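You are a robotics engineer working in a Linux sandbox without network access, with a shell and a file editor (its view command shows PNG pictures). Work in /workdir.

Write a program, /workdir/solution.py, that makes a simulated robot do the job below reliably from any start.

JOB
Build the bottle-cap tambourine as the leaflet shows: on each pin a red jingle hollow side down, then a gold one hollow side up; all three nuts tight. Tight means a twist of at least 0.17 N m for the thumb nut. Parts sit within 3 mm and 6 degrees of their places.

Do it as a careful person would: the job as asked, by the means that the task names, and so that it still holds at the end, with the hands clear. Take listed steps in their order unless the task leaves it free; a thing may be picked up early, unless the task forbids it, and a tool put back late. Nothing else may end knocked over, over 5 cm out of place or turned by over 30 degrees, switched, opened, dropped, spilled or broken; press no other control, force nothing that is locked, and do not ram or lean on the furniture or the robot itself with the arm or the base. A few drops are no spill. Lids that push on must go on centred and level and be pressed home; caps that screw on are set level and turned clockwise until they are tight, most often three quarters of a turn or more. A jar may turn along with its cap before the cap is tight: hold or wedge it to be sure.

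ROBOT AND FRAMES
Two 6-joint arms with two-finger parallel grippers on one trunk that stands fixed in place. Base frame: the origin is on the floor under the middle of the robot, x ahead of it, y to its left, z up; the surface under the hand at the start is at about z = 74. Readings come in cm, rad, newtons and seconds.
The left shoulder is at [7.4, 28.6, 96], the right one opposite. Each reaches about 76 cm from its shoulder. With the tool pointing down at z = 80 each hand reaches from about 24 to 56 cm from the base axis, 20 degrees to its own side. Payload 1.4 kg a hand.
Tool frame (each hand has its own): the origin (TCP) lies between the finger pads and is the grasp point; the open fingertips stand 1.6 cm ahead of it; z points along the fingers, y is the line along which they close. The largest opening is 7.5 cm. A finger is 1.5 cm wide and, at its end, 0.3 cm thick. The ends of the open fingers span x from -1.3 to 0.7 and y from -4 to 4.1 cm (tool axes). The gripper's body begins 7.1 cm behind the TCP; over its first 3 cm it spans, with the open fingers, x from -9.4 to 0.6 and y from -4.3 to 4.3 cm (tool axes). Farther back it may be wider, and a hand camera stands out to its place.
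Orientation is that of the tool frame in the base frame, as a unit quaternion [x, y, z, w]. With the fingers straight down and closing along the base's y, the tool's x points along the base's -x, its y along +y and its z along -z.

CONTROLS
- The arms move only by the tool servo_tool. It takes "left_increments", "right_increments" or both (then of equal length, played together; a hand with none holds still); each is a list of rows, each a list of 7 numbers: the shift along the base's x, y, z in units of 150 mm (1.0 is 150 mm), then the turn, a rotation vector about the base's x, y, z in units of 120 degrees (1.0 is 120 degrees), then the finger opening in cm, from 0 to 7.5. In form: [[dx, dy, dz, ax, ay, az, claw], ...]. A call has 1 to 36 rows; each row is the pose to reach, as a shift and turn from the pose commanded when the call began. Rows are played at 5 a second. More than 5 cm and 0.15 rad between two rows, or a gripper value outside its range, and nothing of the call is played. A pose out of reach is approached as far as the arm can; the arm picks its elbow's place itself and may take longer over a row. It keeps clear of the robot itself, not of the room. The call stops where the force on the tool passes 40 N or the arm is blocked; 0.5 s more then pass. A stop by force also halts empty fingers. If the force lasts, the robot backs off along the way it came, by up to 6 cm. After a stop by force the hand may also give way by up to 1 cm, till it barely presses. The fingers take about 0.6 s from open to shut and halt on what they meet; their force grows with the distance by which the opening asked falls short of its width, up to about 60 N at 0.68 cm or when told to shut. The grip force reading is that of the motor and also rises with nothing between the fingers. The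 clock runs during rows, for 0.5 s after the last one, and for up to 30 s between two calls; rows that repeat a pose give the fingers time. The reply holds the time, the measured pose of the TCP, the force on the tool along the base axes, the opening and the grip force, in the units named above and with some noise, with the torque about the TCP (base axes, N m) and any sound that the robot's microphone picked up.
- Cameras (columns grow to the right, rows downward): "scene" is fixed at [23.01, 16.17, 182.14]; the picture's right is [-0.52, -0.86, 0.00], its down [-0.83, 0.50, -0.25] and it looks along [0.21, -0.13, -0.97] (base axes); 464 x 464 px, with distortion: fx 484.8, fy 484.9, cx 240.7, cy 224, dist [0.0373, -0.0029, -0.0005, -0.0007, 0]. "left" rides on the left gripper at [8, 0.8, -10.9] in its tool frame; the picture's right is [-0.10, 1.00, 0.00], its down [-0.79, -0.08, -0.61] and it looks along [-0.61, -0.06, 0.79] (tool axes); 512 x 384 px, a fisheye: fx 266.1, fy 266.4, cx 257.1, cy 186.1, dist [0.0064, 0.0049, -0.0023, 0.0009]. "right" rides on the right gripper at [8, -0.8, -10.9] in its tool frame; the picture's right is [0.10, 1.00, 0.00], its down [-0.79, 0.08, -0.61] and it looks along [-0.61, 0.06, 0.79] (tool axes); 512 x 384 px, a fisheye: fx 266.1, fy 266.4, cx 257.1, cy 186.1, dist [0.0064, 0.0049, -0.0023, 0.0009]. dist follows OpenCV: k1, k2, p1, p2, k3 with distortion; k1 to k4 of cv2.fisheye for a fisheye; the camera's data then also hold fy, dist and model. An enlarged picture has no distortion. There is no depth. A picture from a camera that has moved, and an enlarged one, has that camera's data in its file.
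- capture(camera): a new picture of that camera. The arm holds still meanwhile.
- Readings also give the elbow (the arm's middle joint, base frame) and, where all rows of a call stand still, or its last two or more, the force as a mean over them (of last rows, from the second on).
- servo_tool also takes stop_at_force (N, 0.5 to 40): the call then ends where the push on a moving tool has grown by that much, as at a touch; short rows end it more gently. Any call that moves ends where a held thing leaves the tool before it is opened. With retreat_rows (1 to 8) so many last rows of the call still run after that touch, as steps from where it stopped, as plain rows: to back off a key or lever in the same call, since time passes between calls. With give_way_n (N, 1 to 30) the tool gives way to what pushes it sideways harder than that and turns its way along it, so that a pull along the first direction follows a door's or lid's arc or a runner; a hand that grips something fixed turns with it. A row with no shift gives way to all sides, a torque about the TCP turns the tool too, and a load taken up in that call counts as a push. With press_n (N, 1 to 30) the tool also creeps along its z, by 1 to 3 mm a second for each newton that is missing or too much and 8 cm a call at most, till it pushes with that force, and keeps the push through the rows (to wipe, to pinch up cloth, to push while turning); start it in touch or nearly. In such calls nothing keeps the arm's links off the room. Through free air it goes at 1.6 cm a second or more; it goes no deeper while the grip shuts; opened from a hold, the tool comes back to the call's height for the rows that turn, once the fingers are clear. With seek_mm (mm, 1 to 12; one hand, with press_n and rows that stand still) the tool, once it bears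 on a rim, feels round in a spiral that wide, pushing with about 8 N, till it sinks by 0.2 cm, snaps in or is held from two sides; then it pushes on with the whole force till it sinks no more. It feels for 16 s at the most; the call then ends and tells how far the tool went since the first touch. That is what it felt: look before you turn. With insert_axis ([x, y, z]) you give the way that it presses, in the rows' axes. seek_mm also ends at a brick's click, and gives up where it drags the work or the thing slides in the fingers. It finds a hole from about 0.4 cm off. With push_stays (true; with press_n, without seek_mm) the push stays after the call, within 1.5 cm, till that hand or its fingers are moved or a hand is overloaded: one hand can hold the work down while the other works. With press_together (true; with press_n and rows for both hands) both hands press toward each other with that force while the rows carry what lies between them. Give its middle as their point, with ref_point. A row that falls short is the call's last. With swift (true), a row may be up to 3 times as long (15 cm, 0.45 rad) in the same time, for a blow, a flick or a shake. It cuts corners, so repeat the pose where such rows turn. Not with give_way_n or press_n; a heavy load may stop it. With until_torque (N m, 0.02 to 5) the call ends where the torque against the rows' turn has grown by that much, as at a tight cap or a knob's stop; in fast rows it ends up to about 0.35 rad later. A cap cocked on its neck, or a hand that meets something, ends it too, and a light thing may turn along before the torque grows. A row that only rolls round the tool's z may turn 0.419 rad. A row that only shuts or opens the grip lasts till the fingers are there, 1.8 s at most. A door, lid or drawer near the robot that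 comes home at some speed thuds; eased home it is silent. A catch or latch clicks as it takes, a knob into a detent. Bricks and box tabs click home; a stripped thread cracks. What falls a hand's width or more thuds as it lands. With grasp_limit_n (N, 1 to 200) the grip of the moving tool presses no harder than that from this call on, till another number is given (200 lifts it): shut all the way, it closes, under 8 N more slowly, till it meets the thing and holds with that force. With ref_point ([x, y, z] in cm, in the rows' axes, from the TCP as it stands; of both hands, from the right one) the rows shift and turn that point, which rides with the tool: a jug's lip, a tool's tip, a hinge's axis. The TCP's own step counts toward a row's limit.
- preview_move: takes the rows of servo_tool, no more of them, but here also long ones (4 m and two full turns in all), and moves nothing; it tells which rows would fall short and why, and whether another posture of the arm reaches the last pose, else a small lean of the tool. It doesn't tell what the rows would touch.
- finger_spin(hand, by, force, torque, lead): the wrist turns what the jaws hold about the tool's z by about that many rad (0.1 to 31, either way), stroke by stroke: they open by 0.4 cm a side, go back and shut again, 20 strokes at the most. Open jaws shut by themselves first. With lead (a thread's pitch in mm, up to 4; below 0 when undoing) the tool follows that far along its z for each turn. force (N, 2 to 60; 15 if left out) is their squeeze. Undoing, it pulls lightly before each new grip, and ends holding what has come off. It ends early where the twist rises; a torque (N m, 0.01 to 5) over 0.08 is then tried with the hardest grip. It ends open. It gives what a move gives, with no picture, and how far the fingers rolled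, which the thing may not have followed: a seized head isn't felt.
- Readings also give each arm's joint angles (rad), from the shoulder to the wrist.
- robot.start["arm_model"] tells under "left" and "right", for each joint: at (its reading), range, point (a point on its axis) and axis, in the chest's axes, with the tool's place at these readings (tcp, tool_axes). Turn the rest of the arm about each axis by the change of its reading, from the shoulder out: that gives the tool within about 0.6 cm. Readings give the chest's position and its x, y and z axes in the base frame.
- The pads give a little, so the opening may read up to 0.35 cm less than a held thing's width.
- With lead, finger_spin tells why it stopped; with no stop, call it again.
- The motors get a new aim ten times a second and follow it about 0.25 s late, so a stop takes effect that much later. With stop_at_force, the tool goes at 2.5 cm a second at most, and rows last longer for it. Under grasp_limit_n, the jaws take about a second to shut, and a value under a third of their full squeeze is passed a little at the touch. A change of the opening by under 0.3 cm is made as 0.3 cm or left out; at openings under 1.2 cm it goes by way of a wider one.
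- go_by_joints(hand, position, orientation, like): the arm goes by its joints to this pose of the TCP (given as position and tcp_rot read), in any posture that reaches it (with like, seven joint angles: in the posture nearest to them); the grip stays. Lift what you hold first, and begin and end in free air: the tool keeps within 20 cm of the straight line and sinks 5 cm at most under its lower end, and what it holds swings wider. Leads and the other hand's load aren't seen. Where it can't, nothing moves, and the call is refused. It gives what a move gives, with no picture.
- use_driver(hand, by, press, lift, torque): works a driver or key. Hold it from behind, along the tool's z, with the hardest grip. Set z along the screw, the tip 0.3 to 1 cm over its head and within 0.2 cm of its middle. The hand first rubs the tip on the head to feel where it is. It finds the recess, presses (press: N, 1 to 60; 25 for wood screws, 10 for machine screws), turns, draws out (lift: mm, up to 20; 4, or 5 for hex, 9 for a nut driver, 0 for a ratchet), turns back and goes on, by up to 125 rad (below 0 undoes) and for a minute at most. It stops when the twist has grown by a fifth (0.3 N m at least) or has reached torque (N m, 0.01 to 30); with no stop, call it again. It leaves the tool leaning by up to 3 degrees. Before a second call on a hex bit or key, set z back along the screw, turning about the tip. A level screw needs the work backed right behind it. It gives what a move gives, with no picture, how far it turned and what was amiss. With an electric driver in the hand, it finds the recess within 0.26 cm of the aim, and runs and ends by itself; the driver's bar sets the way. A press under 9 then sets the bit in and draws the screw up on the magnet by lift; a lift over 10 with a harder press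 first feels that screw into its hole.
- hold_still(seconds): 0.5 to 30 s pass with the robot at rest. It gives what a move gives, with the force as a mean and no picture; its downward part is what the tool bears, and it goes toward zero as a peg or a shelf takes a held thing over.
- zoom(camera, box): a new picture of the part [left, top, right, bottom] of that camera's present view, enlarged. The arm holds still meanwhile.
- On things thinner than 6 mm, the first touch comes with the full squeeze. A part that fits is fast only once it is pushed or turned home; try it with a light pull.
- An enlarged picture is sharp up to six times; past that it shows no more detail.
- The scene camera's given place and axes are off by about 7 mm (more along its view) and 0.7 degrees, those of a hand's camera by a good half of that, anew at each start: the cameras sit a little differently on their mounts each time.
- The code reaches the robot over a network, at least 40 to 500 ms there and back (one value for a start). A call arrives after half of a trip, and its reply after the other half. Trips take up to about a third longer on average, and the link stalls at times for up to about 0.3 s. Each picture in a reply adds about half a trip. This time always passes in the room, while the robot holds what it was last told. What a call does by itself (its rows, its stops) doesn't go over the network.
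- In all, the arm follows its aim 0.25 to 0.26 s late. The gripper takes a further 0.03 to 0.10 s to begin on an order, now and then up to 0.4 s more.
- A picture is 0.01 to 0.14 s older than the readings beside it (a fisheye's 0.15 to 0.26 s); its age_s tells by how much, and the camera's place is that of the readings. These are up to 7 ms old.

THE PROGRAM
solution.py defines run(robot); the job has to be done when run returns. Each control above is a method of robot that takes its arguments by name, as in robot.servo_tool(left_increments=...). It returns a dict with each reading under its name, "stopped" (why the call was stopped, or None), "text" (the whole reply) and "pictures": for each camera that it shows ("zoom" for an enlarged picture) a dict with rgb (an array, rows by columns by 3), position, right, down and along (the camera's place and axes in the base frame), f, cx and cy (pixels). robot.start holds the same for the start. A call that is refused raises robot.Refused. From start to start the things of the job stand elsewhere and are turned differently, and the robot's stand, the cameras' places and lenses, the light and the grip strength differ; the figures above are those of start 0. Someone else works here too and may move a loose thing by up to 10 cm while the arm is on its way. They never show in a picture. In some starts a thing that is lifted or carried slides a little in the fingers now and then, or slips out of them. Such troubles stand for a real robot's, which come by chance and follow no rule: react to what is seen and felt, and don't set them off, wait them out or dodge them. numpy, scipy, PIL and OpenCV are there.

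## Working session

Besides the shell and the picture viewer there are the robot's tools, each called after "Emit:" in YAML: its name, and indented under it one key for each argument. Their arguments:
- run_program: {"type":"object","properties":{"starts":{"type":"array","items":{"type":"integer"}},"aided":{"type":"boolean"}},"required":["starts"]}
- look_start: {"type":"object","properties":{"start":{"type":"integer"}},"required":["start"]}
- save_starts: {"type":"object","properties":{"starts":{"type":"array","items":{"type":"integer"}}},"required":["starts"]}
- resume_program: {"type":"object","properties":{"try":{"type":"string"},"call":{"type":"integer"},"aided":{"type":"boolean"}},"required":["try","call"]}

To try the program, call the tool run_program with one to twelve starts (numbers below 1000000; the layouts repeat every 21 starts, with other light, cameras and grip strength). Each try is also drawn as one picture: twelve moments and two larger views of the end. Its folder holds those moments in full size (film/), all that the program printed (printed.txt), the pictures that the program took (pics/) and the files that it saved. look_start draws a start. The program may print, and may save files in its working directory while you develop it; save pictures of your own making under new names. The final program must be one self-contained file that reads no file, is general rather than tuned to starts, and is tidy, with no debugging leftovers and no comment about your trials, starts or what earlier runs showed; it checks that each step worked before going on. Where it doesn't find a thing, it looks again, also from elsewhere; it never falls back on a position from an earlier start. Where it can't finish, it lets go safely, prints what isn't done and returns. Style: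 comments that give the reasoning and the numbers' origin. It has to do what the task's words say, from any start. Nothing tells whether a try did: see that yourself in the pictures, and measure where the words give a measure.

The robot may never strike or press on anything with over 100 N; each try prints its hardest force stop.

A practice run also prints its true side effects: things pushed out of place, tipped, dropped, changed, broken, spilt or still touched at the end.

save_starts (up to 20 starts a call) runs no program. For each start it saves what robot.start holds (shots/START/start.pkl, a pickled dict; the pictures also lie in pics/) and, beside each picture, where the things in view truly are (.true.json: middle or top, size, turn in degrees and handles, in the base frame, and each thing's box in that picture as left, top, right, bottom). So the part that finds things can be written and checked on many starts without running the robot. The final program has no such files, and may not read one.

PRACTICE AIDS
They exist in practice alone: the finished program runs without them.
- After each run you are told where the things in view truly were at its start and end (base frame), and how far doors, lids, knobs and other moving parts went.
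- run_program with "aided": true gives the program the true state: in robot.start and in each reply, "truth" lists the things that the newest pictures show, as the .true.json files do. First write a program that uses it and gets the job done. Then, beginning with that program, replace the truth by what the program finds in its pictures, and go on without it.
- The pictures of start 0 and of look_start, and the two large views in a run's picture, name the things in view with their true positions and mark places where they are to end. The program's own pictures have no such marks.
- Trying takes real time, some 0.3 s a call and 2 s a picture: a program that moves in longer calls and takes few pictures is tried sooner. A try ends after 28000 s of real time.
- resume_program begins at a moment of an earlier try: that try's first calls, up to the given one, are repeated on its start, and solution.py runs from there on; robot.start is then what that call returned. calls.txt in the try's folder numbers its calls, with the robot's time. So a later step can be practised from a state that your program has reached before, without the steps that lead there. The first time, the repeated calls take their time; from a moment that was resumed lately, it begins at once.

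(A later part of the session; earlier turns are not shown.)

Emit:
run_program:
  starts: [202,204,205,206]

```text
start 202: the program ran to its end; ended at 768 s after 318 calls; force stops 1, the hardest at 63 N; side effects: none; picture: runs/035_start202/film.png
truly, at the start (base frame, cm): pinned hoop middle [48.6, 0.6, 76.6], turned -91.0 degrees; teal hoop middle [47.6, 25.9, 75.9], turned -116.0 degrees; red jingle middle [45.4, -15.1, 76.5], turned -94.0 degrees; gold jingle middle [51.0, -15.5, 77.0], turned -94.0 degrees; red jingle middle [45.1, -20.3, 76.5], turned -71.0 degrees; gold jingle middle [50.7, -20.6, 77.0], turned -71.0 degrees; red jingle middle [44.8, -25.5, 76.5], turned -48.0 degrees; gold jingle middle [50.4, -25.8, 77.0], turned -48.0 degrees; red jingle middle [44.4, -30.7, 76.5], turned -25.0 degrees; gold jingle middle [50.0, -31.0, 77.0], turned -25.0 degrees; red jingle middle [44.1, -35.8, 76.5], turned -2.0 degrees; gold jingle middle [49.7, -36.2, 77.0], turned -2.0 degrees; spacer bead middle [31.4, 32.9, 75.1], turned -91.0 degrees; spacer bead middle [27.6, 40.6, 75.1], turned -84.0 degrees; spacer bead middle [33.6, -3.6, 75.1], turned 38.0 degrees; thumb nut middle [34.5, 9.2, 74.4], turned 88.0 degrees
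truly, at the end (base frame, cm): pinned hoop middle [48.6, 0.6, 76.6], turned -91.0 degrees; teal hoop middle [47.6, 25.9, 75.9], turned -116.0 degrees; red jingle middle [45.4, -15.1, 76.5], turned -94.0 degrees; gold jingle middle [51.0, -15.5, 77.0], turned -94.0 degrees; red jingle middle [45.1, -20.3, 76.5], turned -71.0 degrees; gold jingle middle [50.7, -20.6, 77.0], turned -71.0 degrees; red jingle middle [44.8, -25.5, 76.5], turned -48.0 degrees; gold jingle middle [50.4, -25.8, 77.0], turned -48.0 degrees; red jingle middle [32.8, -26.9, 74.3], turned 66.0 degrees; gold jingle middle [50.0, -31.0, 77.0], turned -25.0 degrees; red jingle middle [44.1, -35.8, 76.5], turned -2.0 degrees; gold jingle middle [49.7, -36.2, 77.0], turned -2.0 degrees; spacer bead middle [31.4, 32.9, 75.1], turned -91.0 degrees; spacer bead middle [27.6, 40.6, 75.1], turned -84.0 degrees; spacer bead middle [33.6, -3.6, 75.1], turned 38.0 degrees; thumb nut middle [34.5, 9.2, 74.4], turned 88.0 degrees
Trouble the right fingers meet something on their way down
Trouble no red jingle lies at [ 32. -35.]
Trouble the right fingers shut at 0.6 cm instead of 3.1
Trouble stopped in row 9 (right hand): the force on the tool passed its limit 
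cap

start 204: the program ran to its end; ended at 812 s after 269 calls; force stops 0; side effects: none; picture: runs/035_start204/film.png
truly, at the start (base frame, cm): pinned hoop middle [55.6, -3.4, 76.6], turned 7.0 degrees; teal hoop middle [52.3, 24.1, 75.9], turned -91.0 degrees; red jingle middle [45.7, -27.7, 76.5], turned -88.0 degrees; gold jingle middle [51.3, -27.5, 77.0], turned -88.0 degrees; red jingle middle [45.9, -32.9, 76.5], turned -65.0 degrees; gold jingle middle [51.5, -32.7, 77.0], turned -65.0 degrees; red jingle middle [46.0, -38.1, 76.5], turned -42.0 degrees; gold jingle middle [51.6, -37.9, 77.0], turned -42.0 degrees; red jingle middle [46.2, -43.3, 76.5], turned -19.0 degrees; gold jingle middle [51.8, -43.1, 77.0], turned -19.0 degrees; red jingle middle [46.4, -48.5, 76.5], turned 4.0 degrees; gold jingle middle [52.0, -48.3, 77.0], turned 4.0 degrees; spacer bead middle [30.1, 15.8, 75.1], turned -116.0 degrees; spacer bead middle [36.1, -3.1, 75.1], turned 140.0 degrees; spacer bead middle [30.4, 28.5, 75.1], turned 165.0 degrees; thumb nut middle [39.2, -16.2, 74.4], turned 34.0 degrees
truly, at the end (base frame, cm): pinned hoop middle [55.6, -3.4, 76.6], turned 7.0 degrees; teal hoop middle [52.3, 24.1, 75.9], turned -91.0 degrees; red jingle middle [35.5, 1.1, 74.3], turned 130.0 degrees; gold jingle middle [51.3, -27.5, 77.0], turned -88.0 degrees; red jingle middle [45.8, -32.9, 76.5], turned -65.0 degrees; gold jingle middle [51.4, -32.7, 77.0], turned -65.0 degrees; red jingle middle [46.0, -38.1, 76.5], turned -42.0 degrees; gold jingle middle [51.6, -37.9, 77.0], turned -42.0 degrees; red jingle middle [46.2, -43.3, 76.5], turned -19.0 degrees; gold jingle middle [51.8, -43.1, 77.0], turned -19.0 degrees; red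 jingle middle [46.4, -48.5, 76.5], turned 4.0 degrees; gold jingle middle [52.0, -48.3, 77.0], turned 4.0 degrees; spacer bead middle [30.1, 15.8, 75.1], turned -116.0 degrees; spacer bead middle [36.1, -3.1, 75.1], turned 140.0 degrees; spacer bead middle [30.4, 28.5, 75.1], turned 165.0 degrees; thumb nut middle [39.2, -16.2, 74.4], turned 34.0 degrees
Trouble the right fingers shut at 0.0 cm instead of 3.1
Trouble no red jingle lies at [40.  2.]
Trouble the left fingers shut at 0.0 cm instead of 3.1
cap

start 205: the program ran to its end; ended at 765 s after 332 calls; force stops 0; side effects: tamb red on the floor; picture: runs/035_start205/film.png
truly, at the start (base frame, cm): pinned hoop middle [52.6, -11.0, 76.6], turned -80.0 degrees; teal hoop middle [65.0, 21.1, 75.9], turned -98.0 degrees; red jingle middle [46.2, -31.3, 76.5], turned -95.0 degrees; gold jingle middle [51.7, -31.7, 77.0], turned -95.0 degrees; red jingle middle [45.7, -36.5, 76.5], turned -72.0 degrees; gold jingle middle [51.3, -36.9, 77.0], turned -72.0 degrees; red jingle middle [45.3, -41.7, 76.5], turned -49.0 degrees; gold jingle middle [50.9, -42.1, 77.0], turned -49.0 degrees; red jingle middle [44.9, -46.8, 76.5], turned -26.0 degrees; gold jingle middle [50.5, -47.3, 77.0], turned -26.0 degrees; red jingle middle [44.5, -52.0, 76.5], turned -3.0 degrees; gold jingle middle [50.0, -52.5, 77.0], turned -3.0 degrees; spacer bead middle [49.2, 12.0, 75.1], turned 8.0 degrees; spacer bead middle [56.6, 4.6, 75.1], turned 17.0 degrees; spacer bead middle [39.0, 30.6, 75.1], turned -43.0 degrees; thumb nut middle [71.6, -53.1, 74.4], turned 56.0 degrees
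truly, at the end (base frame, cm): pinned hoop middle [52.6, -11.0, 76.6], turned -80.0 degrees; teal hoop middle [65.0, 21.1, 75.9], turned -98.0 degrees; red jingle middle [48.7, -15.4, 0.3], turned 152.0 degrees; gold jingle middle [51.8, -31.9, 77.0], turned -92.0 degrees; red jingle middle [46.0, -36.9, 76.5], turned -70.0 degrees; gold jingle middle [51.6, -37.1, 77.0], turned -69.0 degrees; red jingle middle [45.8, -42.0, 76.5], turned -47.0 degrees; gold jingle middle [51.3, -42.3, 77.0], turned -47.0 degrees; red jingle middle [45.6, -47.2, 76.5], turned -24.0 degrees; gold jingle middle [51.2, -47.5, 77.0], turned -24.0 degrees; red jingle middle [38.7, -24.3, 74.3], turned -95.0 degrees; gold jingle middle [51.0, -52.7, 77.0], turned 0.0 degrees; spacer bead middle [49.2, 12.0, 75.1], turned 8.0 degrees; spacer bead middle [56.6, 4.6, 75.1], turned 17.0 degrees; spacer bead middle [39.0, 30.6, 75.1], turned -43.0 degrees; thumb nut middle [71.6, -53.1, 74.4], turned 56.0 degrees
Trouble the right fingers shut at 0.0 cm instead of 3.1
Trouble no red jingle lies at [ 40. -20.]
Trouble stopped in row 4 (right hand): the held thing left the tool; the comma
Trouble stopped in row 4 (right hand): the held thing left the tool; the comma
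cap

start 206: the program ran to its end; ended at 766 s after 319 calls; force stops 0; side effects: none; picture: runs/035_start206/film.png
truly, at the start (base frame, cm): pinned hoop middle [44.7, 5.5, 76.6], turned -6.0 degrees; teal hoop middle [49.8, 34.8, 75.9], turned -75.0 degrees; red jingle middle [44.9, -14.7, 76.5], turned -88.0 degrees; gold jingle middle [50.5, -14.4, 77.0], turned -88.0 degrees; red jingle middle [45.1, -19.8, 76.5], turned -65.0 degrees; gold jingle middle [50.7, -19.6, 77.0], turned -65.0 degrees; red jingle middle [45.3, -25.0, 76.5], turned -42.0 degrees; gold jingle middle [50.9, -24.8, 77.0], turned -42.0 degrees; red jingle middle [45.5, -30.2, 76.5], turned -19.0 degrees; gold jingle middle [51.1, -30.0, 77.0], turned -19.0 degrees; red jingle middle [45.7, -35.4, 76.5], turned 4.0 degrees; gold jingle middle [51.3, -35.2, 77.0], turned 4.0 degrees; spacer bead middle [33.5, 29.6, 75.1], turned 3.0 degrees; spacer bead middle [30.8, 21.6, 75.1], turned 179.0 degrees; spacer bead middle [27.3, 26.3, 75.1], turned 147.0 degrees; thumb nut middle [58.4, -39.7, 74.4], turned 119.0 degrees
truly, at the end (base frame, cm): pinned hoop middle [44.7, 5.5, 76.6], turned -6.0 degrees; teal hoop middle [49.8, 34.8, 75.9], turned -75.0 degrees; red jingle middle [44.9, -14.6, 76.5], turned -88.0 degrees; gold jingle middle [50.5, -14.4, 77.0], turned -88.0 degrees; red jingle middle [45.1, -19.8, 76.5], turned -65.0 degrees; gold jingle middle [50.7, -19.6, 77.0], turned -65.0 degrees; red jingle middle [45.3, -25.0, 76.5], turned -42.0 degrees; gold jingle middle [50.9, -24.8, 77.0], turned -42.0 degrees; red jingle middle [31.9, -22.8, 74.3], turned -70.0 degrees; gold jingle middle [51.1, -30.0, 77.0], turned -19.0 degrees; red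 jingle middle [45.7, -35.4, 76.5], turned 4.0 degrees; gold jingle middle [51.3, -35.2, 77.0], turned 4.0 degrees; spacer bead middle [33.5, 29.6, 75.1], turned 3.0 degrees; spacer bead middle [30.8, 21.6, 75.1], turned 179.0 degrees; spacer bead middle [27.3, 26.3, 75.1], turned 147.0 degrees; thumb nut middle [58.4, -39.7, 74.4], turned 119.0 degrees
Trouble the right fingers meet something on their way down
Trouble the right fingers meet something on their way down
Trouble the right fingers meet something on their way down
Trouble the right fingers meet something on their way down
cap
```

```bash
cd /workdir; for s in 202 204 205 206; do echo == $s; grep -E "TEST|tip|again|grip off|width|TROUBLE|examined|stray" runs/035_start$s/log.txt | sed 's/ jingle//; s/voted \[[^]]*\]//; s/cost [0-9. ]*//; s/ t [0-9.]*$//; s/examined red/ex/' | cut -c1-84 | tr -s ' ' | tail -n +3 | awk '/grip off/{g=$0; next} {if(g){print g; g=""} print}'; done
```

```text
== 202
[53] TEST to hollow-up
[60] ex 3 fit [ 34.61 -29.71 74.38] axis [ 0.01 -0.01 -1. ] share 0.77
[61] tip right lean 0.9 -0.75 roll 0.5 1.5 [ 35. -30. 74.]
[63] again [-0.28 -0.08 -0.11] share 0.78
[66] grip off [-0.58 0.12 0.04]
[67] width 2.93 20.8
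[80] ex 3 fit [ 35.23 -27.89 74.28] axis [-0.02 -0.01 1. ] share 0.74
[80] TEST to hollow-down
[88] ex 3 fit [ 35.21 -27.91 74.28] axis [ 0.02 0.01 -1. ] share 0.77
[89] tip right lean 0.9 -1.2 roll -0.5 1.9 [ 32.5 -35. 74. ]
[91] again [-0.26 0.12 -0.05] share 0.92
[94] grip off [-0.72 -0.33 0.11]
[94] TROUBLE the right fingers meet something on their way down
[129] stray red 35.0 -28.0 74.3 votes 3.9
[129] TEST to hollow-up
[137] ex 3 fit [ 35.25 -27.92 74.21] axis [0. 0.02 1. ] share 0.69
[137] TEST to hollow-down
[145] ex 3 fit [ 35.22 -27.92 74.3 ] axis [ 0.03 -0.01 -1. ] share 0.75
[146] tip right lean 0.9 -1.2 roll 0.0 1.9 [ 32.5 -35. 74. ]
[148] again [-0.28 -0.06 -0.07] share 0.92
[151] grip off [-0.57 -0.1 0.04]
[152] width 3.0 21.8
[166] ex 3 fit [ 29.62 -29.48 79.17] axis [-0.01 0.87 -0.5 ] share 0.17
[166] TROUBLE no red lies at [ 32. -35.]
[200] stray red 32.0 -26.0 74.3 votes 5.5
[200] TEST to hollow-up
[209] ex 3 fit [ 32. -25.7 74.26] axis [-0.02 0. 1. ] share 0.77
[209] TEST to hollow-down
[218] ex 3 fit [ 32. -25.73 74.28] axis [ 0.03 0.01 -1. ] share 0.68
[221] tip right lean 0.9 -1.2 roll -1.0 1.9 [ 32.5 -25. 74. ]
[223] again [-0.21 0.2 -0.02] share 0.94
[226] grip off [ 0.05 -0.42 0.28]
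[227] width 0.61 23.9
[227] TROUBLE the right fingers shut at 0.6 cm instead of 3.1
[263] stray red 32.5 -26.5 74.8 votes 3.8
[263] TEST to hollow-up
[272] ex 3 fit [ 32.88 -26.31 74.26] axis [-0.02 -0. 1. ] share 0.77
[272] TEST to hollow-down
[281] ex 3 fit [ 32.89 -26.29 74.27] axis [ 0.02 0. -1. ] share 0.76
[282] tip right lean 0.9 -1.2 roll -0.5 1.9 [ 32.5 -27.5 74. ]
[283] TROUBLE stopped in row 9 (right hand): the force on the tool passed its limit 
== 204
[54] TEST to hollow-up
[62] ex 4 fit [ 47.43 -19.68 74.48] axis [-0. 0.01 -1. ] share 0.68
[62] tip right lean 0.9 -0.75 roll 0.0 1.9 [ 47.5 -20. 74. ]
[64] again [-0.28 -0.08 -0.5 ] share 0.78
[67] grip off [-0.28 -0.02 -0.08]
[68] width 0.0 0.1
[68] TROUBLE the right fingers shut at 0.0 cm instead of 3.1
[103] stray red 48.5 -19.5 74.3 votes 6.4
[103] TEST to hollow-up
[111] ex 4 fit [ 48.69 -19.22 74.33] axis [-0.02 0.02 -1. ] share 0.44
[111] tip right lean 0.9 -0.75 roll 0.0 1.9 [ 47.5 -20. 74. ]
[113] again [-0.29 -0.11 -0.37] share 0.78
[116] grip off [-0.22 -0.12 -0.08]
[117] width 2.91 21.6
[131] ex 4 fit [ 46.66 -18.39 74.47] axis [-0.01 -0. 1. ] share 0.55
[131] TEST to hollow-down
[140] ex 4 fit [ 46.71 -18.32 74.44] axis [ 0.03 -0.04 -1. ] share 0.44
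[140] tip right lean 0.9 -1.2 roll 0.0 1.9 [40. 2.5 74. ]
[142] again [-0.27 -0.11 -0.49] share 0.86
[144] grip off [-0.14 -0.12 -0.02]
[145] width 2.98 21.8
[162] ex 4 fit [38.52 -1.44 78.38] axis [ 0.01 -0.09 -1. ] share 0.05
[162] TROUBLE no red lies at [40. 2.]
[195] stray red 31.5 7.5 74.8 votes 5.7
[195] TEST to hollow-up
[207] ex 4 fit [31.61 7.13 74.95] axis [ 0.71 -0.58 0.39] share 0.33
[208] tip left lean -0.3 0.7 roll 0.0 0.0 [32.5 7.5 74. ]
[210] again [ 0. -0. 0.] share 0.00
[212] grip off [-0.1 0.05 0.02]
[213] width 0.0 31.2
[213] TROUBLE the left fingers shut at 0.0 cm instead of 3.1
[247] stray red 36.5 0.0 74.3 votes 7.1
[247] TEST to hollow-up
[258] ex 4 fit [36.47 0.06 74.8 ] axis [0. 0.02 1. ] share 0.49
[258] TEST to hollow-down
[268] ex 4 fit [36.47 0.05 74.81] axis [ 0.01 -0. -1. ] share 0.35
== 205
[48] width 3.09 22.4
[54] TEST to hollow-up
[63] ex 4 fit [ 39.64 -22.46 74.38] axis [ 0.01 0.01 -1. ] share 0.69
[63] tip right lean 0.9 -0.75 roll 0.0 1.9 [ 40. -22.5 74. ]
[65] again [-0.22 -0.1 -0.16] share 0.78
[68] grip off [-0.19 0.04 0.06]
[69] width 0.0 31.1
[69] TROUBLE the right fingers shut at 0.0 cm instead of 3.1
[104] stray red 41.5 -22.5 74.3 votes 6.0
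[104] TEST to hollow-up
[113] ex 4 fit [ 41.35 -22.14 74.42] axis [ 0.01 -0. -1. ] share 0.62
[113] tip right lean 0.9 -0.75 roll 0.0 1.9 [ 40. -22.5 74. ]
[115] again [-0.2 -0.06 -0.18] share 0.78
[118] grip off [-0.06 -0.03 0.02]
[119] width 2.97 21.7
[134] ex 4 fit [ 39.21 -20.96 74.33] axis [-0.01 -0.01 1. ] share 0.59
[134] TEST to hollow-down
[143] ex 4 fit [ 39.15 -20.94 74.39] axis [ 0.03 0.02 -1. ] share 0.68
[143] tip right lean 0.9 -1.2 roll 0.0 1.9 [ 40. -20. 74.]
[145] again [-0.18 -0.03 -0.19] share 0.97
[148] grip off [-0.26 0.08 0.05]
[149] width 3.0 18.3
[164] ex 4 fit [ 34.42 -21.41 76.73] axis [ 0.9 -0.17 0.41] share 0.09
[164] TROUBLE no red lies at [ 40. -20.]
[198] stray red 32.0 18.5 74.8 votes 0.3
[198] TEST to hollow-up
[206] ex 4 fit [ 45.84 -51.08 76.56] axis [ 0. -0. -1.] share 0.67
[206] tip right lean 0.9 -0.75 roll 0.0 1.9 [ 40. -25. 74.]
[208] again [-0.2 -0.01 -0.12] share 0.75
[211] grip off [-0.21 0.13 -0.25]
[212] width 3.0 19.0
[213] TROUBLE stopped in row 4 (right hand): the held thing left the tool; the comma
[250] stray red 46.0 -50.5 77.3 votes 5.4
[250] stray red 31.0 -30.0 74.3 votes 0.2
[250] TEST to hollow-up
[258] ex 4 fit [ 46.42 -51.31 76.6 ] axis [ 0. -0.01 -1. ] share 0.68
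[258] tip right lean 0.9 -0.75 roll 0.0 1.9 [ 40. -25. 74.]
[260] again [-0.18 0.04 -0.16] share 0.75
[263] grip off [-0.13 0.13 -0.13]
[264] width 2.97 21.9
[265] TROUBLE stopped in row 4 (right hand): the held thing left the tool; the comma
[303] stray red 46.5 -51.5 76.8 votes 4.6
[303] stray red 31.5 20.0 75.3 votes 0.2
[303] TEST to hollow-up
[311] ex 4 fit [ 46.99 -51.58 76.52] axis [ 0. -0.01 -1. ] share 0.57
[311] tip right lean 0.9 -0.75 roll 0.0 1.9 [ 40. -25. 74.]
[313] again [-0.18 0.11 -0.06] share 0.72
[316] grip off [-0.2 -0.06 -0.2 ]
[317] width 3.03 17.8
== 206
[53] TEST to hollow-up
[62] ex 3 fit [ 34.75 -29.79 74.3 ] axis [ 0.01 -0. -1. ] share 0.78
[63] tip right lean 0.9 -0.75 roll 0.5 1.5 [ 35. -30. 74.]
[65] again [-0.46 0.02 -0.1 ] share 0.75
[68] grip off [-0.75 0.23 0.13]
[69] width 2.98 18.2
[84] ex 3 fit [ 34.91 -28.03 74.22] axis [-0.02 -0.01 1. ] share 0.65
[84] TEST to hollow-down
[93] ex 3 fit [ 34.93 -28.04 74.18] axis [ 0.03 -0. -1. ] share 0.62
[94] tip right lean 0.9 -1.2 roll 0.0 1.9 [ 35. -27.5 74. ]
[96] again [-0.41 -0.01 -0.1 ] share 0.72
[99] grip off [-0.68 0.06 0.21]
[100] width 3.07 18.4
[115] ex 3 fit [ 31.71 -21.99 74.23] axis [-0.02 -0. 1. ] share 0.69
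[115] TEST to hollow-up
[123] ex 3 fit [ 31.84 -21.91 74.27] axis [ 0.01 0.02 -1. ] share 0.62
[125] tip right lean 0.9 -0.75 roll 0.5 1.5 [ 32.5 -22.5 74. ]
[127] again [-0.41 -0.15 -0.02] share 0.67
[130] grip off [-0.92 0.01 0.19]
[130] TROUBLE the right fingers meet something on their way down
[165] stray red 31.5 -22.0 74.3 votes 5.6
[165] TEST to hollow-up
[174] ex 3 fit [ 31.83 -21.91 74.3 ] axis [ 0.01 0.01 -1. ] share 0.59
[176] tip right lean 0.9 -0.75 roll 0.5 1.5 [ 32.5 -22.5 74. ]
[178] again [-0.44 -0.12 -0.05] share 0.64
[181] grip off [-0.98 0. 0.19]
[181] TROUBLE the right fingers meet something on their way down
[216] stray red 31.5 -22.0 74.8 votes 5.6
[216] TEST to hollow-up
[225] ex 3 fit [ 31.85 -21.96 74.29] axis [ 0.01 0.01 -1. ] share 0.60
[227] tip right lean 0.9 -0.75 roll 0.5 1.5 [ 32.5 -22.5 74. ]
[229] again [-0.45 -0.13 -0.04] share 0.67
[232] grip off [-0.88 -0.01 0.18]
[232] TROUBLE the right fingers meet something on their way down
[267] stray red 31.5 -22.0 74.3 votes 5.5
[267] TEST to hollow-up
[276] ex 3 fit [ 31.83 -21.89 74.28] axis [ 0.01 0.01 -1. ] share 0.64
[278] tip right lean 0.9 -0.75 roll 0.5 1.5 [ 32.5 -22.5 74. ]
[280] again [-0.42 -0.14 -0.05] share 0.64
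[283] grip off [-0.99 0.02 0.2 ]
[283] TROUBLE the right fingers meet something on their way down
[318] stray red 31.5 -22.0 74.3 votes 5.6
[318] TEST to hollow-up
```

```bash
cd /workdir && wc -l src/*.py && sed -n 1,300p src/50_job.py
```

```text
   119 src/10_base.py
   448 src/20_vision.py
   337 src/30_arm.py
    56 src/35_calibration.py
    52 src/38_room.py
   372 src/40_bench.py
   694 src/50_job.py
  2078 total

# ---------------------------------------------------------------- the job

NEAR = 28.0             # nothing is put down nearer to the trunk than this x
LEANS = (0.0, 0.1, 0.2, 0.3, 0.4, 0.5, 0.6, 0.7, -0.15, -0.3)   # rad; leaning the fingers outward adds up to 17 cm of reach
# A stray part is tipped by taking it at one lean and letting it go at another. Up to these leans hand and camera
# clear the table; to turn a jingle over takes more, so it is let go 2 or 6 cm above it.
TIPPING, TIPPING_FAR = (0.0, 0.2, 0.45, 0.7, 0.9, -0.3, -0.55), (-0.75, -1.0, -1.2)
# A part is let go this far over the hoop, with the fingertips clear of what is under it.
RELEASE = {RED: 0.95, GOLD: 1.1, BEAD: 0.5, NUT: CAP + 0.55}
PART_OPENING, RING_OPENING = 4.8, 6.0       # about 1 cm to spare on each side; the jingles wait 5.2 cm apart
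RING_WIDTH = HOOP_OUTER - HOOP_INNER + 0.1  # flat pads don't get into the curve
# Where to aim (tool x, y; cm) after a part has met the tip of its post, which takes a miss of 0.15 cm.
RETRIES = [(0, 0), (0.12, 0), (-0.12, 0), (0, 0), (0, 0.13), (0, -0.13), (0.26, 0), (-0.26, 0)]
# N m beyond the free run: 0.17 are asked for, and a reading is good to 0.05. The less will do where the fingers slip.
TWIST, LEAST_TWIST = 0.3, 0.24
MOST_TURNS = 10         # a nut seats after 6 to 7 turns
FORTH, BACK = 0.22, 0.33        # rad a row that the wrist rolls, with the nut and empty
MOST_ATTEMPTS, MOST_TROUBLES = 70, 8        # at the job's 21 steps in all, and troubles in a row


class Stance:
    """One way for a hand to hold a part that stands at some place."""

    def __init__(self, arm, lean, yaw, T, place=None, cost=0.0, cramped=False):
        self.arm, self.lean, self.yaw, self.pose, self.place, self.cramped = arm, lean, yaw, T, place, cramped
        self.cost = cost + 2 * cramped

    @cached_property
    def roomy(self):
        T = self.pose
        return not near_trunk(T) or self.arm.has_room(at_height(T, carry_height(T)), shifted(T, [-1, 0, 0]))

    @property
    def easy(self):
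        """Clear of tall things, and with 1.5 cm of reach to spare."""
        outward = 1.5 * heading(self.arm.bearing(self.pose[:3, 3]))
        return not self.cramped and self.arm.bend(shifted(at_height(self.pose, carry_height(self.pose)), outward)) > 0


def like(stances):
    """The arms and leans that occur among these stances."""
    return list(dict.fromkeys((stance.arm, stance.lean) for stance in stances))


def pinch(kind, lies, yaw, lean):
    """The hand's pose across the middle of a part that has the pose lies, the fingertips no lower than what bears it."""
    R, middle = hand_axes(yaw, lean), apply(lies, kind.middle)
    depth = min(0.7, middle[2] - apply(lies, kind.rims)[:, 2].min() + 0.25)
    corner = np.interp(lean, [-0.3, 0, 0.3], [-1.1, 0, 0.65])       # the lowest part of the fingertips
    return pose(R, middle - depth * UP - R @ [corner, 0, FINGERTIP])


def ring_grips(leans):
    """Hand poses in a ring's frame (origin on its top): across its width, midway between two posts."""
    for lean in leans:
        for k in np.arange(8) + 0.5:
            for way in (1, -1):
                R = hand_axes(k * np.pi / 4 + way * np.pi / 2, lean)
                # The fingertips span x from -1.3 to 0.7; their lowest corner stays just over the ring's underside.
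                yield lean, pose(R, post_at(k) + (np.sin(lean) - 0.78) * UP - R @ [-0.3, 0, FINGERTIP])


class Job(Bench):
    def __init__(self, robot):
        super().__init__(robot)
        self.carried = None                 # (kind, stance, pose in the tool's frame) of what a hand holds
        self.tried = []                     # the stances used since the last step that worked
        self.turned = dict.fromkeys(BOLTS, 0.0)     # the turns that each nut has been given
        self.twist = dict.fromkeys(BOLTS, 0.0)      # and the most twist that it has taken
        self.settled = None                 # where the hoop was put to be worked on

    # -- planning a carry

    def stances(self, kind, place, among=None, lies=None):
        """The ways to hold a part that stands at place. Small leans and rolls and a well bent elbow cost least.

        One that has the pose lies is held across its level diameter, even where that means brushing something.
        """
        discs, hand, found = self.obstacles(place), hand_points(PART_OPENING), []
        if lies is not None:
            hand = np.vstack([hand_points(2 * kind.radius + spare) for spare in (0, 1)])
        for arm, lean in among or product(self.arms, LEANS):
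            failed = sum(old.arm is arm and old.lean == lean for old in self.tried)
            # The wrist doesn't bend far back, so there the hand comes from the side.
            yaws = arm.bearing(place) + np.array([0, 0.5, -0.5, 1, -1, 1.5, -1.5] if lean > -0.7 else [1.5, -1.5, 1.85, -1.85])
            if lies is not None and abs(lies[2, 2]) < 0.97:
                yaws = np.arctan2(lies[1, 2], lies[0, 2]) + np.array([0, np.pi])
            for yaw in yaws:
                T = off_table(kind.grip(place, yaw, lean)) if lies is None else raised(pinch(kind, lies, yaw, lean), 0.45)
                bent = arm.bend(T, at_height(T, carry_height(T)))
                lack = max(0, 0.15 - clearance(apply(T, hand), discs)) if bent > 0.35 else np.inf
                if lack <= (0 if lies is None else 1):
                    hidden = max(0, 16 - (T @ arm.mount)[0, 3])     # the robot's stand gets in the camera's way
                    roll = wrapped(yaw - arm.bearing(place))
                    cost = abs(lean) + 0.4 * abs(roll) + 1.5 * max(0, 0.8 - bent) + 0.2 * (failed + hidden) + 15 * lack
                    found.append(Stance(arm, lean, yaw, T, place, cost, self.cramped(hand, T)))
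        return found

    def pair_up(self, firsts, lasts, cost=None):
        """The cheapest two stances of one arm. Unless a cost says otherwise the lean is kept, and the part stays level."""
        pairs = [(a, b) for a in firsts for b in lasts if a.arm is b.arm and (cost or a.lean == b.lean)]
        for a, b in sorted(pairs, key=lambda pair: pair[0].cost + pair[1].cost + (cost(*pair) if cost else 0)):
            self.park(a.arm.other)
            if a.roomy and b.roomy:
                return a, b

    def free_spots(self, near):
        """Places on the bare table, in easy reach and with room for the fingers, the nearest first."""
        spots = np.stack([GRID_X, GRID_Y, np.full_like(GRID_X, TABLE)], -1)[::5, ::5][self.room[::5, ::5] > 3.5]
        discs = self.obstacles(near) + [[*self.hoop[:2, 3], HOOP_OUTER + 1, CARRY]]
        return sorted((p for p in spots if p[0] > NEAR and self.ends[0] + 10 < p[1] < self.ends[1] - 10
                       and 25 < min(apart(p, arm.base) for arm in self.arms) < 46
                       and clearance(p[None] - 9 * UP, discs) > 5), key=lambda p: apart(p, near))

    def plan_move(self, kind, firsts, spots):
        """Two stances that bring a part, level, to the first of these spots that it can be brought to."""
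        for spot in spots if firsts else []:
            pair = self.pair_up(firsts, [last for last in self.stances(kind, spot, like(firsts)) if last.easy])
            if pair:
                return pair

    def plan_tipping(self, kind, firsts, ends):
        """Two stances that bring a part onto the bare table so that one of the directions ends comes to point up.

        A nut gets there by way of its rim. What can't be done from here leads to a spot where it can.
        """
        steady = 1.8 if kind is NUT and max(end[2] for end in ends) < -0.6 else kind.steady
        among = list(product({first.arm: None for first in firsts}, TIPPING + TIPPING_FAR * kind.jingle))
        lasts = [last for spot in self.free_spots(firsts[0].place)[:72:6] for last in self.stances(BEAD, spot, among) if last.easy]
        open_spots = [last.place for last in lasts if last.lean == max(TIPPING)]

        def cost(first, last):
            tilt = np.arccos(min(1, max(last.pose[2, :3] @ first.pose[:3, :3].T @ end for end in ends)))
            amiss = 1.2 * tilt if tilt < steady else 8 + 3 * all(spot is not last.place for spot in open_spots)
            bounce = (carry_height(last.pose) - CARRY) / self.room_at(last.place)[0]
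            return amiss + bounce + 0.02 * apart(first.place, last.place)

        return self.pair_up(firsts, lasts, cost)

    # -- small parts

    def relist(self, kind, old, new):
        self.loose[kind] = [new if p is old else p for p in self.loose[kind]]
        return new

    def hover(self, stance, high, opening):
        """Stop where the fingertips are clear over a part that high."""
        self.tried.append(stance)
        stance.arm.opening = opening
        stance.arm.arrive(*stance.arm.way_to(raised(stance.pose, high + 1.8), CARRY))

    def lift(self, kind, stance, grip, lies, high):
        """Take the part that has the pose lies, with the hand at grip."""
        arm = stance.arm
        arm.come_down(grip, high + 1.2)
        try:
            arm.grip(22, 2 * kind.radius)
        except Trouble:
            if not kind.jingle or arm.width < 2 * kind.radius or arm.lost:
                raise
            arm.fingers(arm.width + 0.8)        # they have caught the hoop under it, which is a little wider
            arm.come_down(raised(grip, 0.45), 1.0)
            arm.grip(22, 2 * kind.radius)
        self.loose[kind] = [p for p in self.loose[kind] if p is not stance.place]
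        self.carried = kind, stance, inverse(arm.pose) @ lies
        arm.move(raised(arm.pose, 1.2), pace=0.5)       # slowly off the peg

    def pick(self, kind, stance):
        log(kind.name, "from", stance.place, stance.arm.name, "lean", stance.lean, "roll %.1f" % (stance.yaw - stance.arm.bearing(stance.place)), "t", stance.arm.reply["t"])
        self.hover(stance, kind.high, PART_OPENING)
        seen = self.find_part(stance.arm, kind, stance.place)
        self.lift(kind, stance, kind.grip(seen, stance.yaw, stance.lean), flat_pose(seen), kind.high)

    def let_go(self):
        self.carried[1].arm.fingers(PART_OPENING)
        self.carried = None

    def set_down(self, stance):
        """Put the carried part at the stance's place, and return that."""
        kind, _, held = self.carried
        arm, R = stance.arm, stance.pose[:3, :3]
        rims = apply(held, kind.rims) @ R.T
        T = off_table(pose(R, stance.place - [*rims[:, :2].mean(0), rims[:, 2].min()]))
        arm.move(*arm.way_to(raised(T, 1.5), carry_height(T)))
        arm.move(raised(T, -0.3), pace=0.5, free=False)
        arm.relax()
        self.let_go()
        arm.rise(carry_height(T))
        self.loose[kind].append(stance.place)
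        self.ruled_out = [(other, p) for other, p in self.ruled_out if apart(p, stance.place) > 3]
        return stance.place

    def ferry(self, kind, place, suits, among=None):
        """Move a part to the nearest free spot that suits, and return that spot."""
        plan = self.plan_move(kind, self.stances(kind, place, among), islice(filter(suits, self.free_spots(place)), 40))
        if not plan:
            self.ruled_out.append((kind, place))
            raise Trouble("no hand can move the %s at %s" % (kind.name, np.round(place[:2])))
        log("ferry to", plan[1].place)
        self.pick(kind, plan[0])
        return self.set_down(plan[1])

    def retrieve(self, kind, place, up=None):
        """Get a stray part to stand right side up where it can be taken as usual, and return that place.

        Beads and nuts stand on either end, unless up tells which way the end now points that is to be on top.
        """
        self.ruled_out.append((kind, place))        # if this fails, the other parts have their turn first
        for _ in range(6):
            lies = self.examine(kind, place)
            axis, (x, y, z) = lies[:3, 2], apply(lies, kind.middle) - kind.middle
            ends = [axis] if kind.jingle else [axis, -axis] if up is None else [axis * np.sign(axis @ up)]
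            place = self.relist(kind, place, np.array([x, y, z if z > TABLE + 0.5 else TABLE]))
            firsts = self.stances(kind, place, product(self.arms, TIPPING), lies)
            if max(end[2] for end in ends) > 0.97 and (self.stances(kind, place) or not firsts):
                return place
            plan = firsts and self.plan_tipping(kind, firsts, ends)
            if not plan:
                break
            first, last = plan
            log("tip", first.arm.name, "lean", first.lean, last.lean, "roll %.1f %.1f" % (wrapped(first.yaw - first.arm.bearing(place)), last.yaw - last.arm.bearing(last.place)), "cost %.1f %.1f" % (first.cost, last.cost), last.place, "t", first.arm.reply["t"])
            self.hover(first, BEAD.high, 2 * kind.radius + 1)
            view = first.arm.zoom_on(place + kind.middle, 60)
            fit = max((fit_at(view, kind.tumbled_edges, lies, [0.15, 0.15, 0.15, 0.03, 0.03, 1e-3], reach, 0.1)
                       for reach in (0.5, 1.2)), key=lambda fit: fit.match)
            log("   again", gap(fit.pose, lies)[:3], "share %.2f" % fit.share)
            lies = fit.pose if fit.share > 0.4 else lies        # from here it may be hidden
            self.lift(kind, first, pinch(kind, lies, first.yaw, first.lean), lies, BEAD.high)
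            place = self.set_down(last)
            up = None if up is None else last.pose[:3, :3] @ first.pose[:3, :3].T @ ends[0]
        raise Trouble("no hand can set up the %s at %s" % (kind.name, np.round(place[:2])))

    def draw_near(self, place):
        """Drag a nut that is too far off to be pinched, with the shut fingertips hooked behind it.

        With the camera turned to the side the hand can lean till it lies almost in line with the arm.
        """
        arm = min(self.arms, key=lambda arm: apart(place, arm.base))
        hand, discs, plans = hand_points(0), self.obstacles(place), []

        def hook(R, at):
            behind = R[:, 2] * [1, 1, 0] / np.linalg.norm(R[:2, 2])
            return pose(R, at + (NUT.radius + 0.8) * behind + 0.4 * UP - R @ [-0.1, 0, FINGERTIP])

        for lean, roll, aside, length in product((0.7, 0.8, 0.9, 1.0), (1.57, -1.57), (0, 0.2, -0.2, 0.4, -0.4), (8, 5, 3)):
            yaw = arm.bearing(place) + aside
            R, pull = hand_axes(yaw, lean) @ turn([0, 0, roll]), -length * heading(yaw)
            way = [hook(R, place + share * pull) for share in (0, 0.5, 1)]
            if self.room_at(place + pull)[0] > 2 and arm.bend(*way, at_height(way[0], CARRY)) > 0.45:
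                if clearance(np.vstack([apply(T, hand) for T in way]), discs) > 0.3:
                    plans.append((lean + abs(aside) - 0.1 * length + 2 * self.cramped(hand, *way), R, pull))
        if not plans:
            raise Trouble("no hand reaches the nut at %s" % np.round(place[:2]))
        _, R, pull = min(plans, key=lambda plan: plan[0])
        log("draw", place, pull, R[:, 2])
        self.park(arm.other)
        arm.opening = 0
        arm.arrive(*arm.way_to(raised(hook(R, place + pull), 6), CARRY), raised(hook(R, place), 3))
        seen = self.find_part(arm, NUT, place)
        arm.arrive(raised(hook(R, seen), 1.5), pace=1.0)
        pressed = raised(hook(R, seen), -1.2)       # a few newtons keep the tips on the table
        arm.move(pressed, pace=0.5, free=False)
        log("   on it", gap(arm.pose, hook(R, seen))[:3], arm.reply[arm.name + "_force"])
        arm.follow(arm.path_through([shifted(pressed, pull)], 0.8, arm.joints_for(pressed)), free=False)
        arm.move(raised(hook(R, seen + pull), 3), pace=1.0, rest=1)
        return self.relist(NUT, place, np.r_[self.find_part(arm, NUT, seen + pull, 4)[:2], TABLE])

    def thread(self, k, stance):
        """Bring the held part's hole onto post k. Returns the hand's pose with the hole at the post's tip, and that tip."""
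        kind, first, guess = self.carried
        arm, axes, held = stance.arm, stance.pose[:3, :3], guess
        tip, retries = apply(self.hoop, post_at(k) + UP * post_high(k)), list(RETRIES)
        for _ in range(len(RETRIES) + 3):
            point = apply(held, kind.mouth * UP)
            q = arm.joints_for(pose(axes, tip - axes @ point))
            if q is None or not retries:
                break
            over = kind.radius + kind.mouth + (0.9 if self.capped else 0.5)     # from that high the tip shows
            arm.arrive(*arm.way_to(arm.pose_at(arm.sunk(q, point, tip[2] + over)), CARRY))
            held = self.held_part(arm, kind, held)
            self.carried, point = (kind, first, held), apply(held, kind.mouth * UP) + [*retries[0], 0]
            tip = self.tip_of(arm, k)
            log("   miss", arm.landing(arm.q, [point], [tip]))
            for _ in range(4):
                t = arm.reply["t"]  # DEV
                aimed = arm.aim([point], [tip], 0.05)
                if not aimed:
                    break
                tip = self.tip_of(arm, k)
                log("   aimed", "%.1f s" % (arm.reply["t"] - t), arm.landing(arm.q, [point], [tip]))
                if np.linalg.norm(arm.landing(arm.q, [point], [tip])) < 0.075:
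                    break
            if not aimed:
                continue
            R = arm.pose_at(arm.sunk(arm.q, point, tip[2]))[:3, :3]
            entry = pose(R, tip - R @ point)
            self.pending = kind, k
            arm.sink(point, tip[2] - 0.5, raised(entry, -0.9))
            log("   down", apply(arm.pose, point) - tip, arm.reply[arm.name + "_force"])
```

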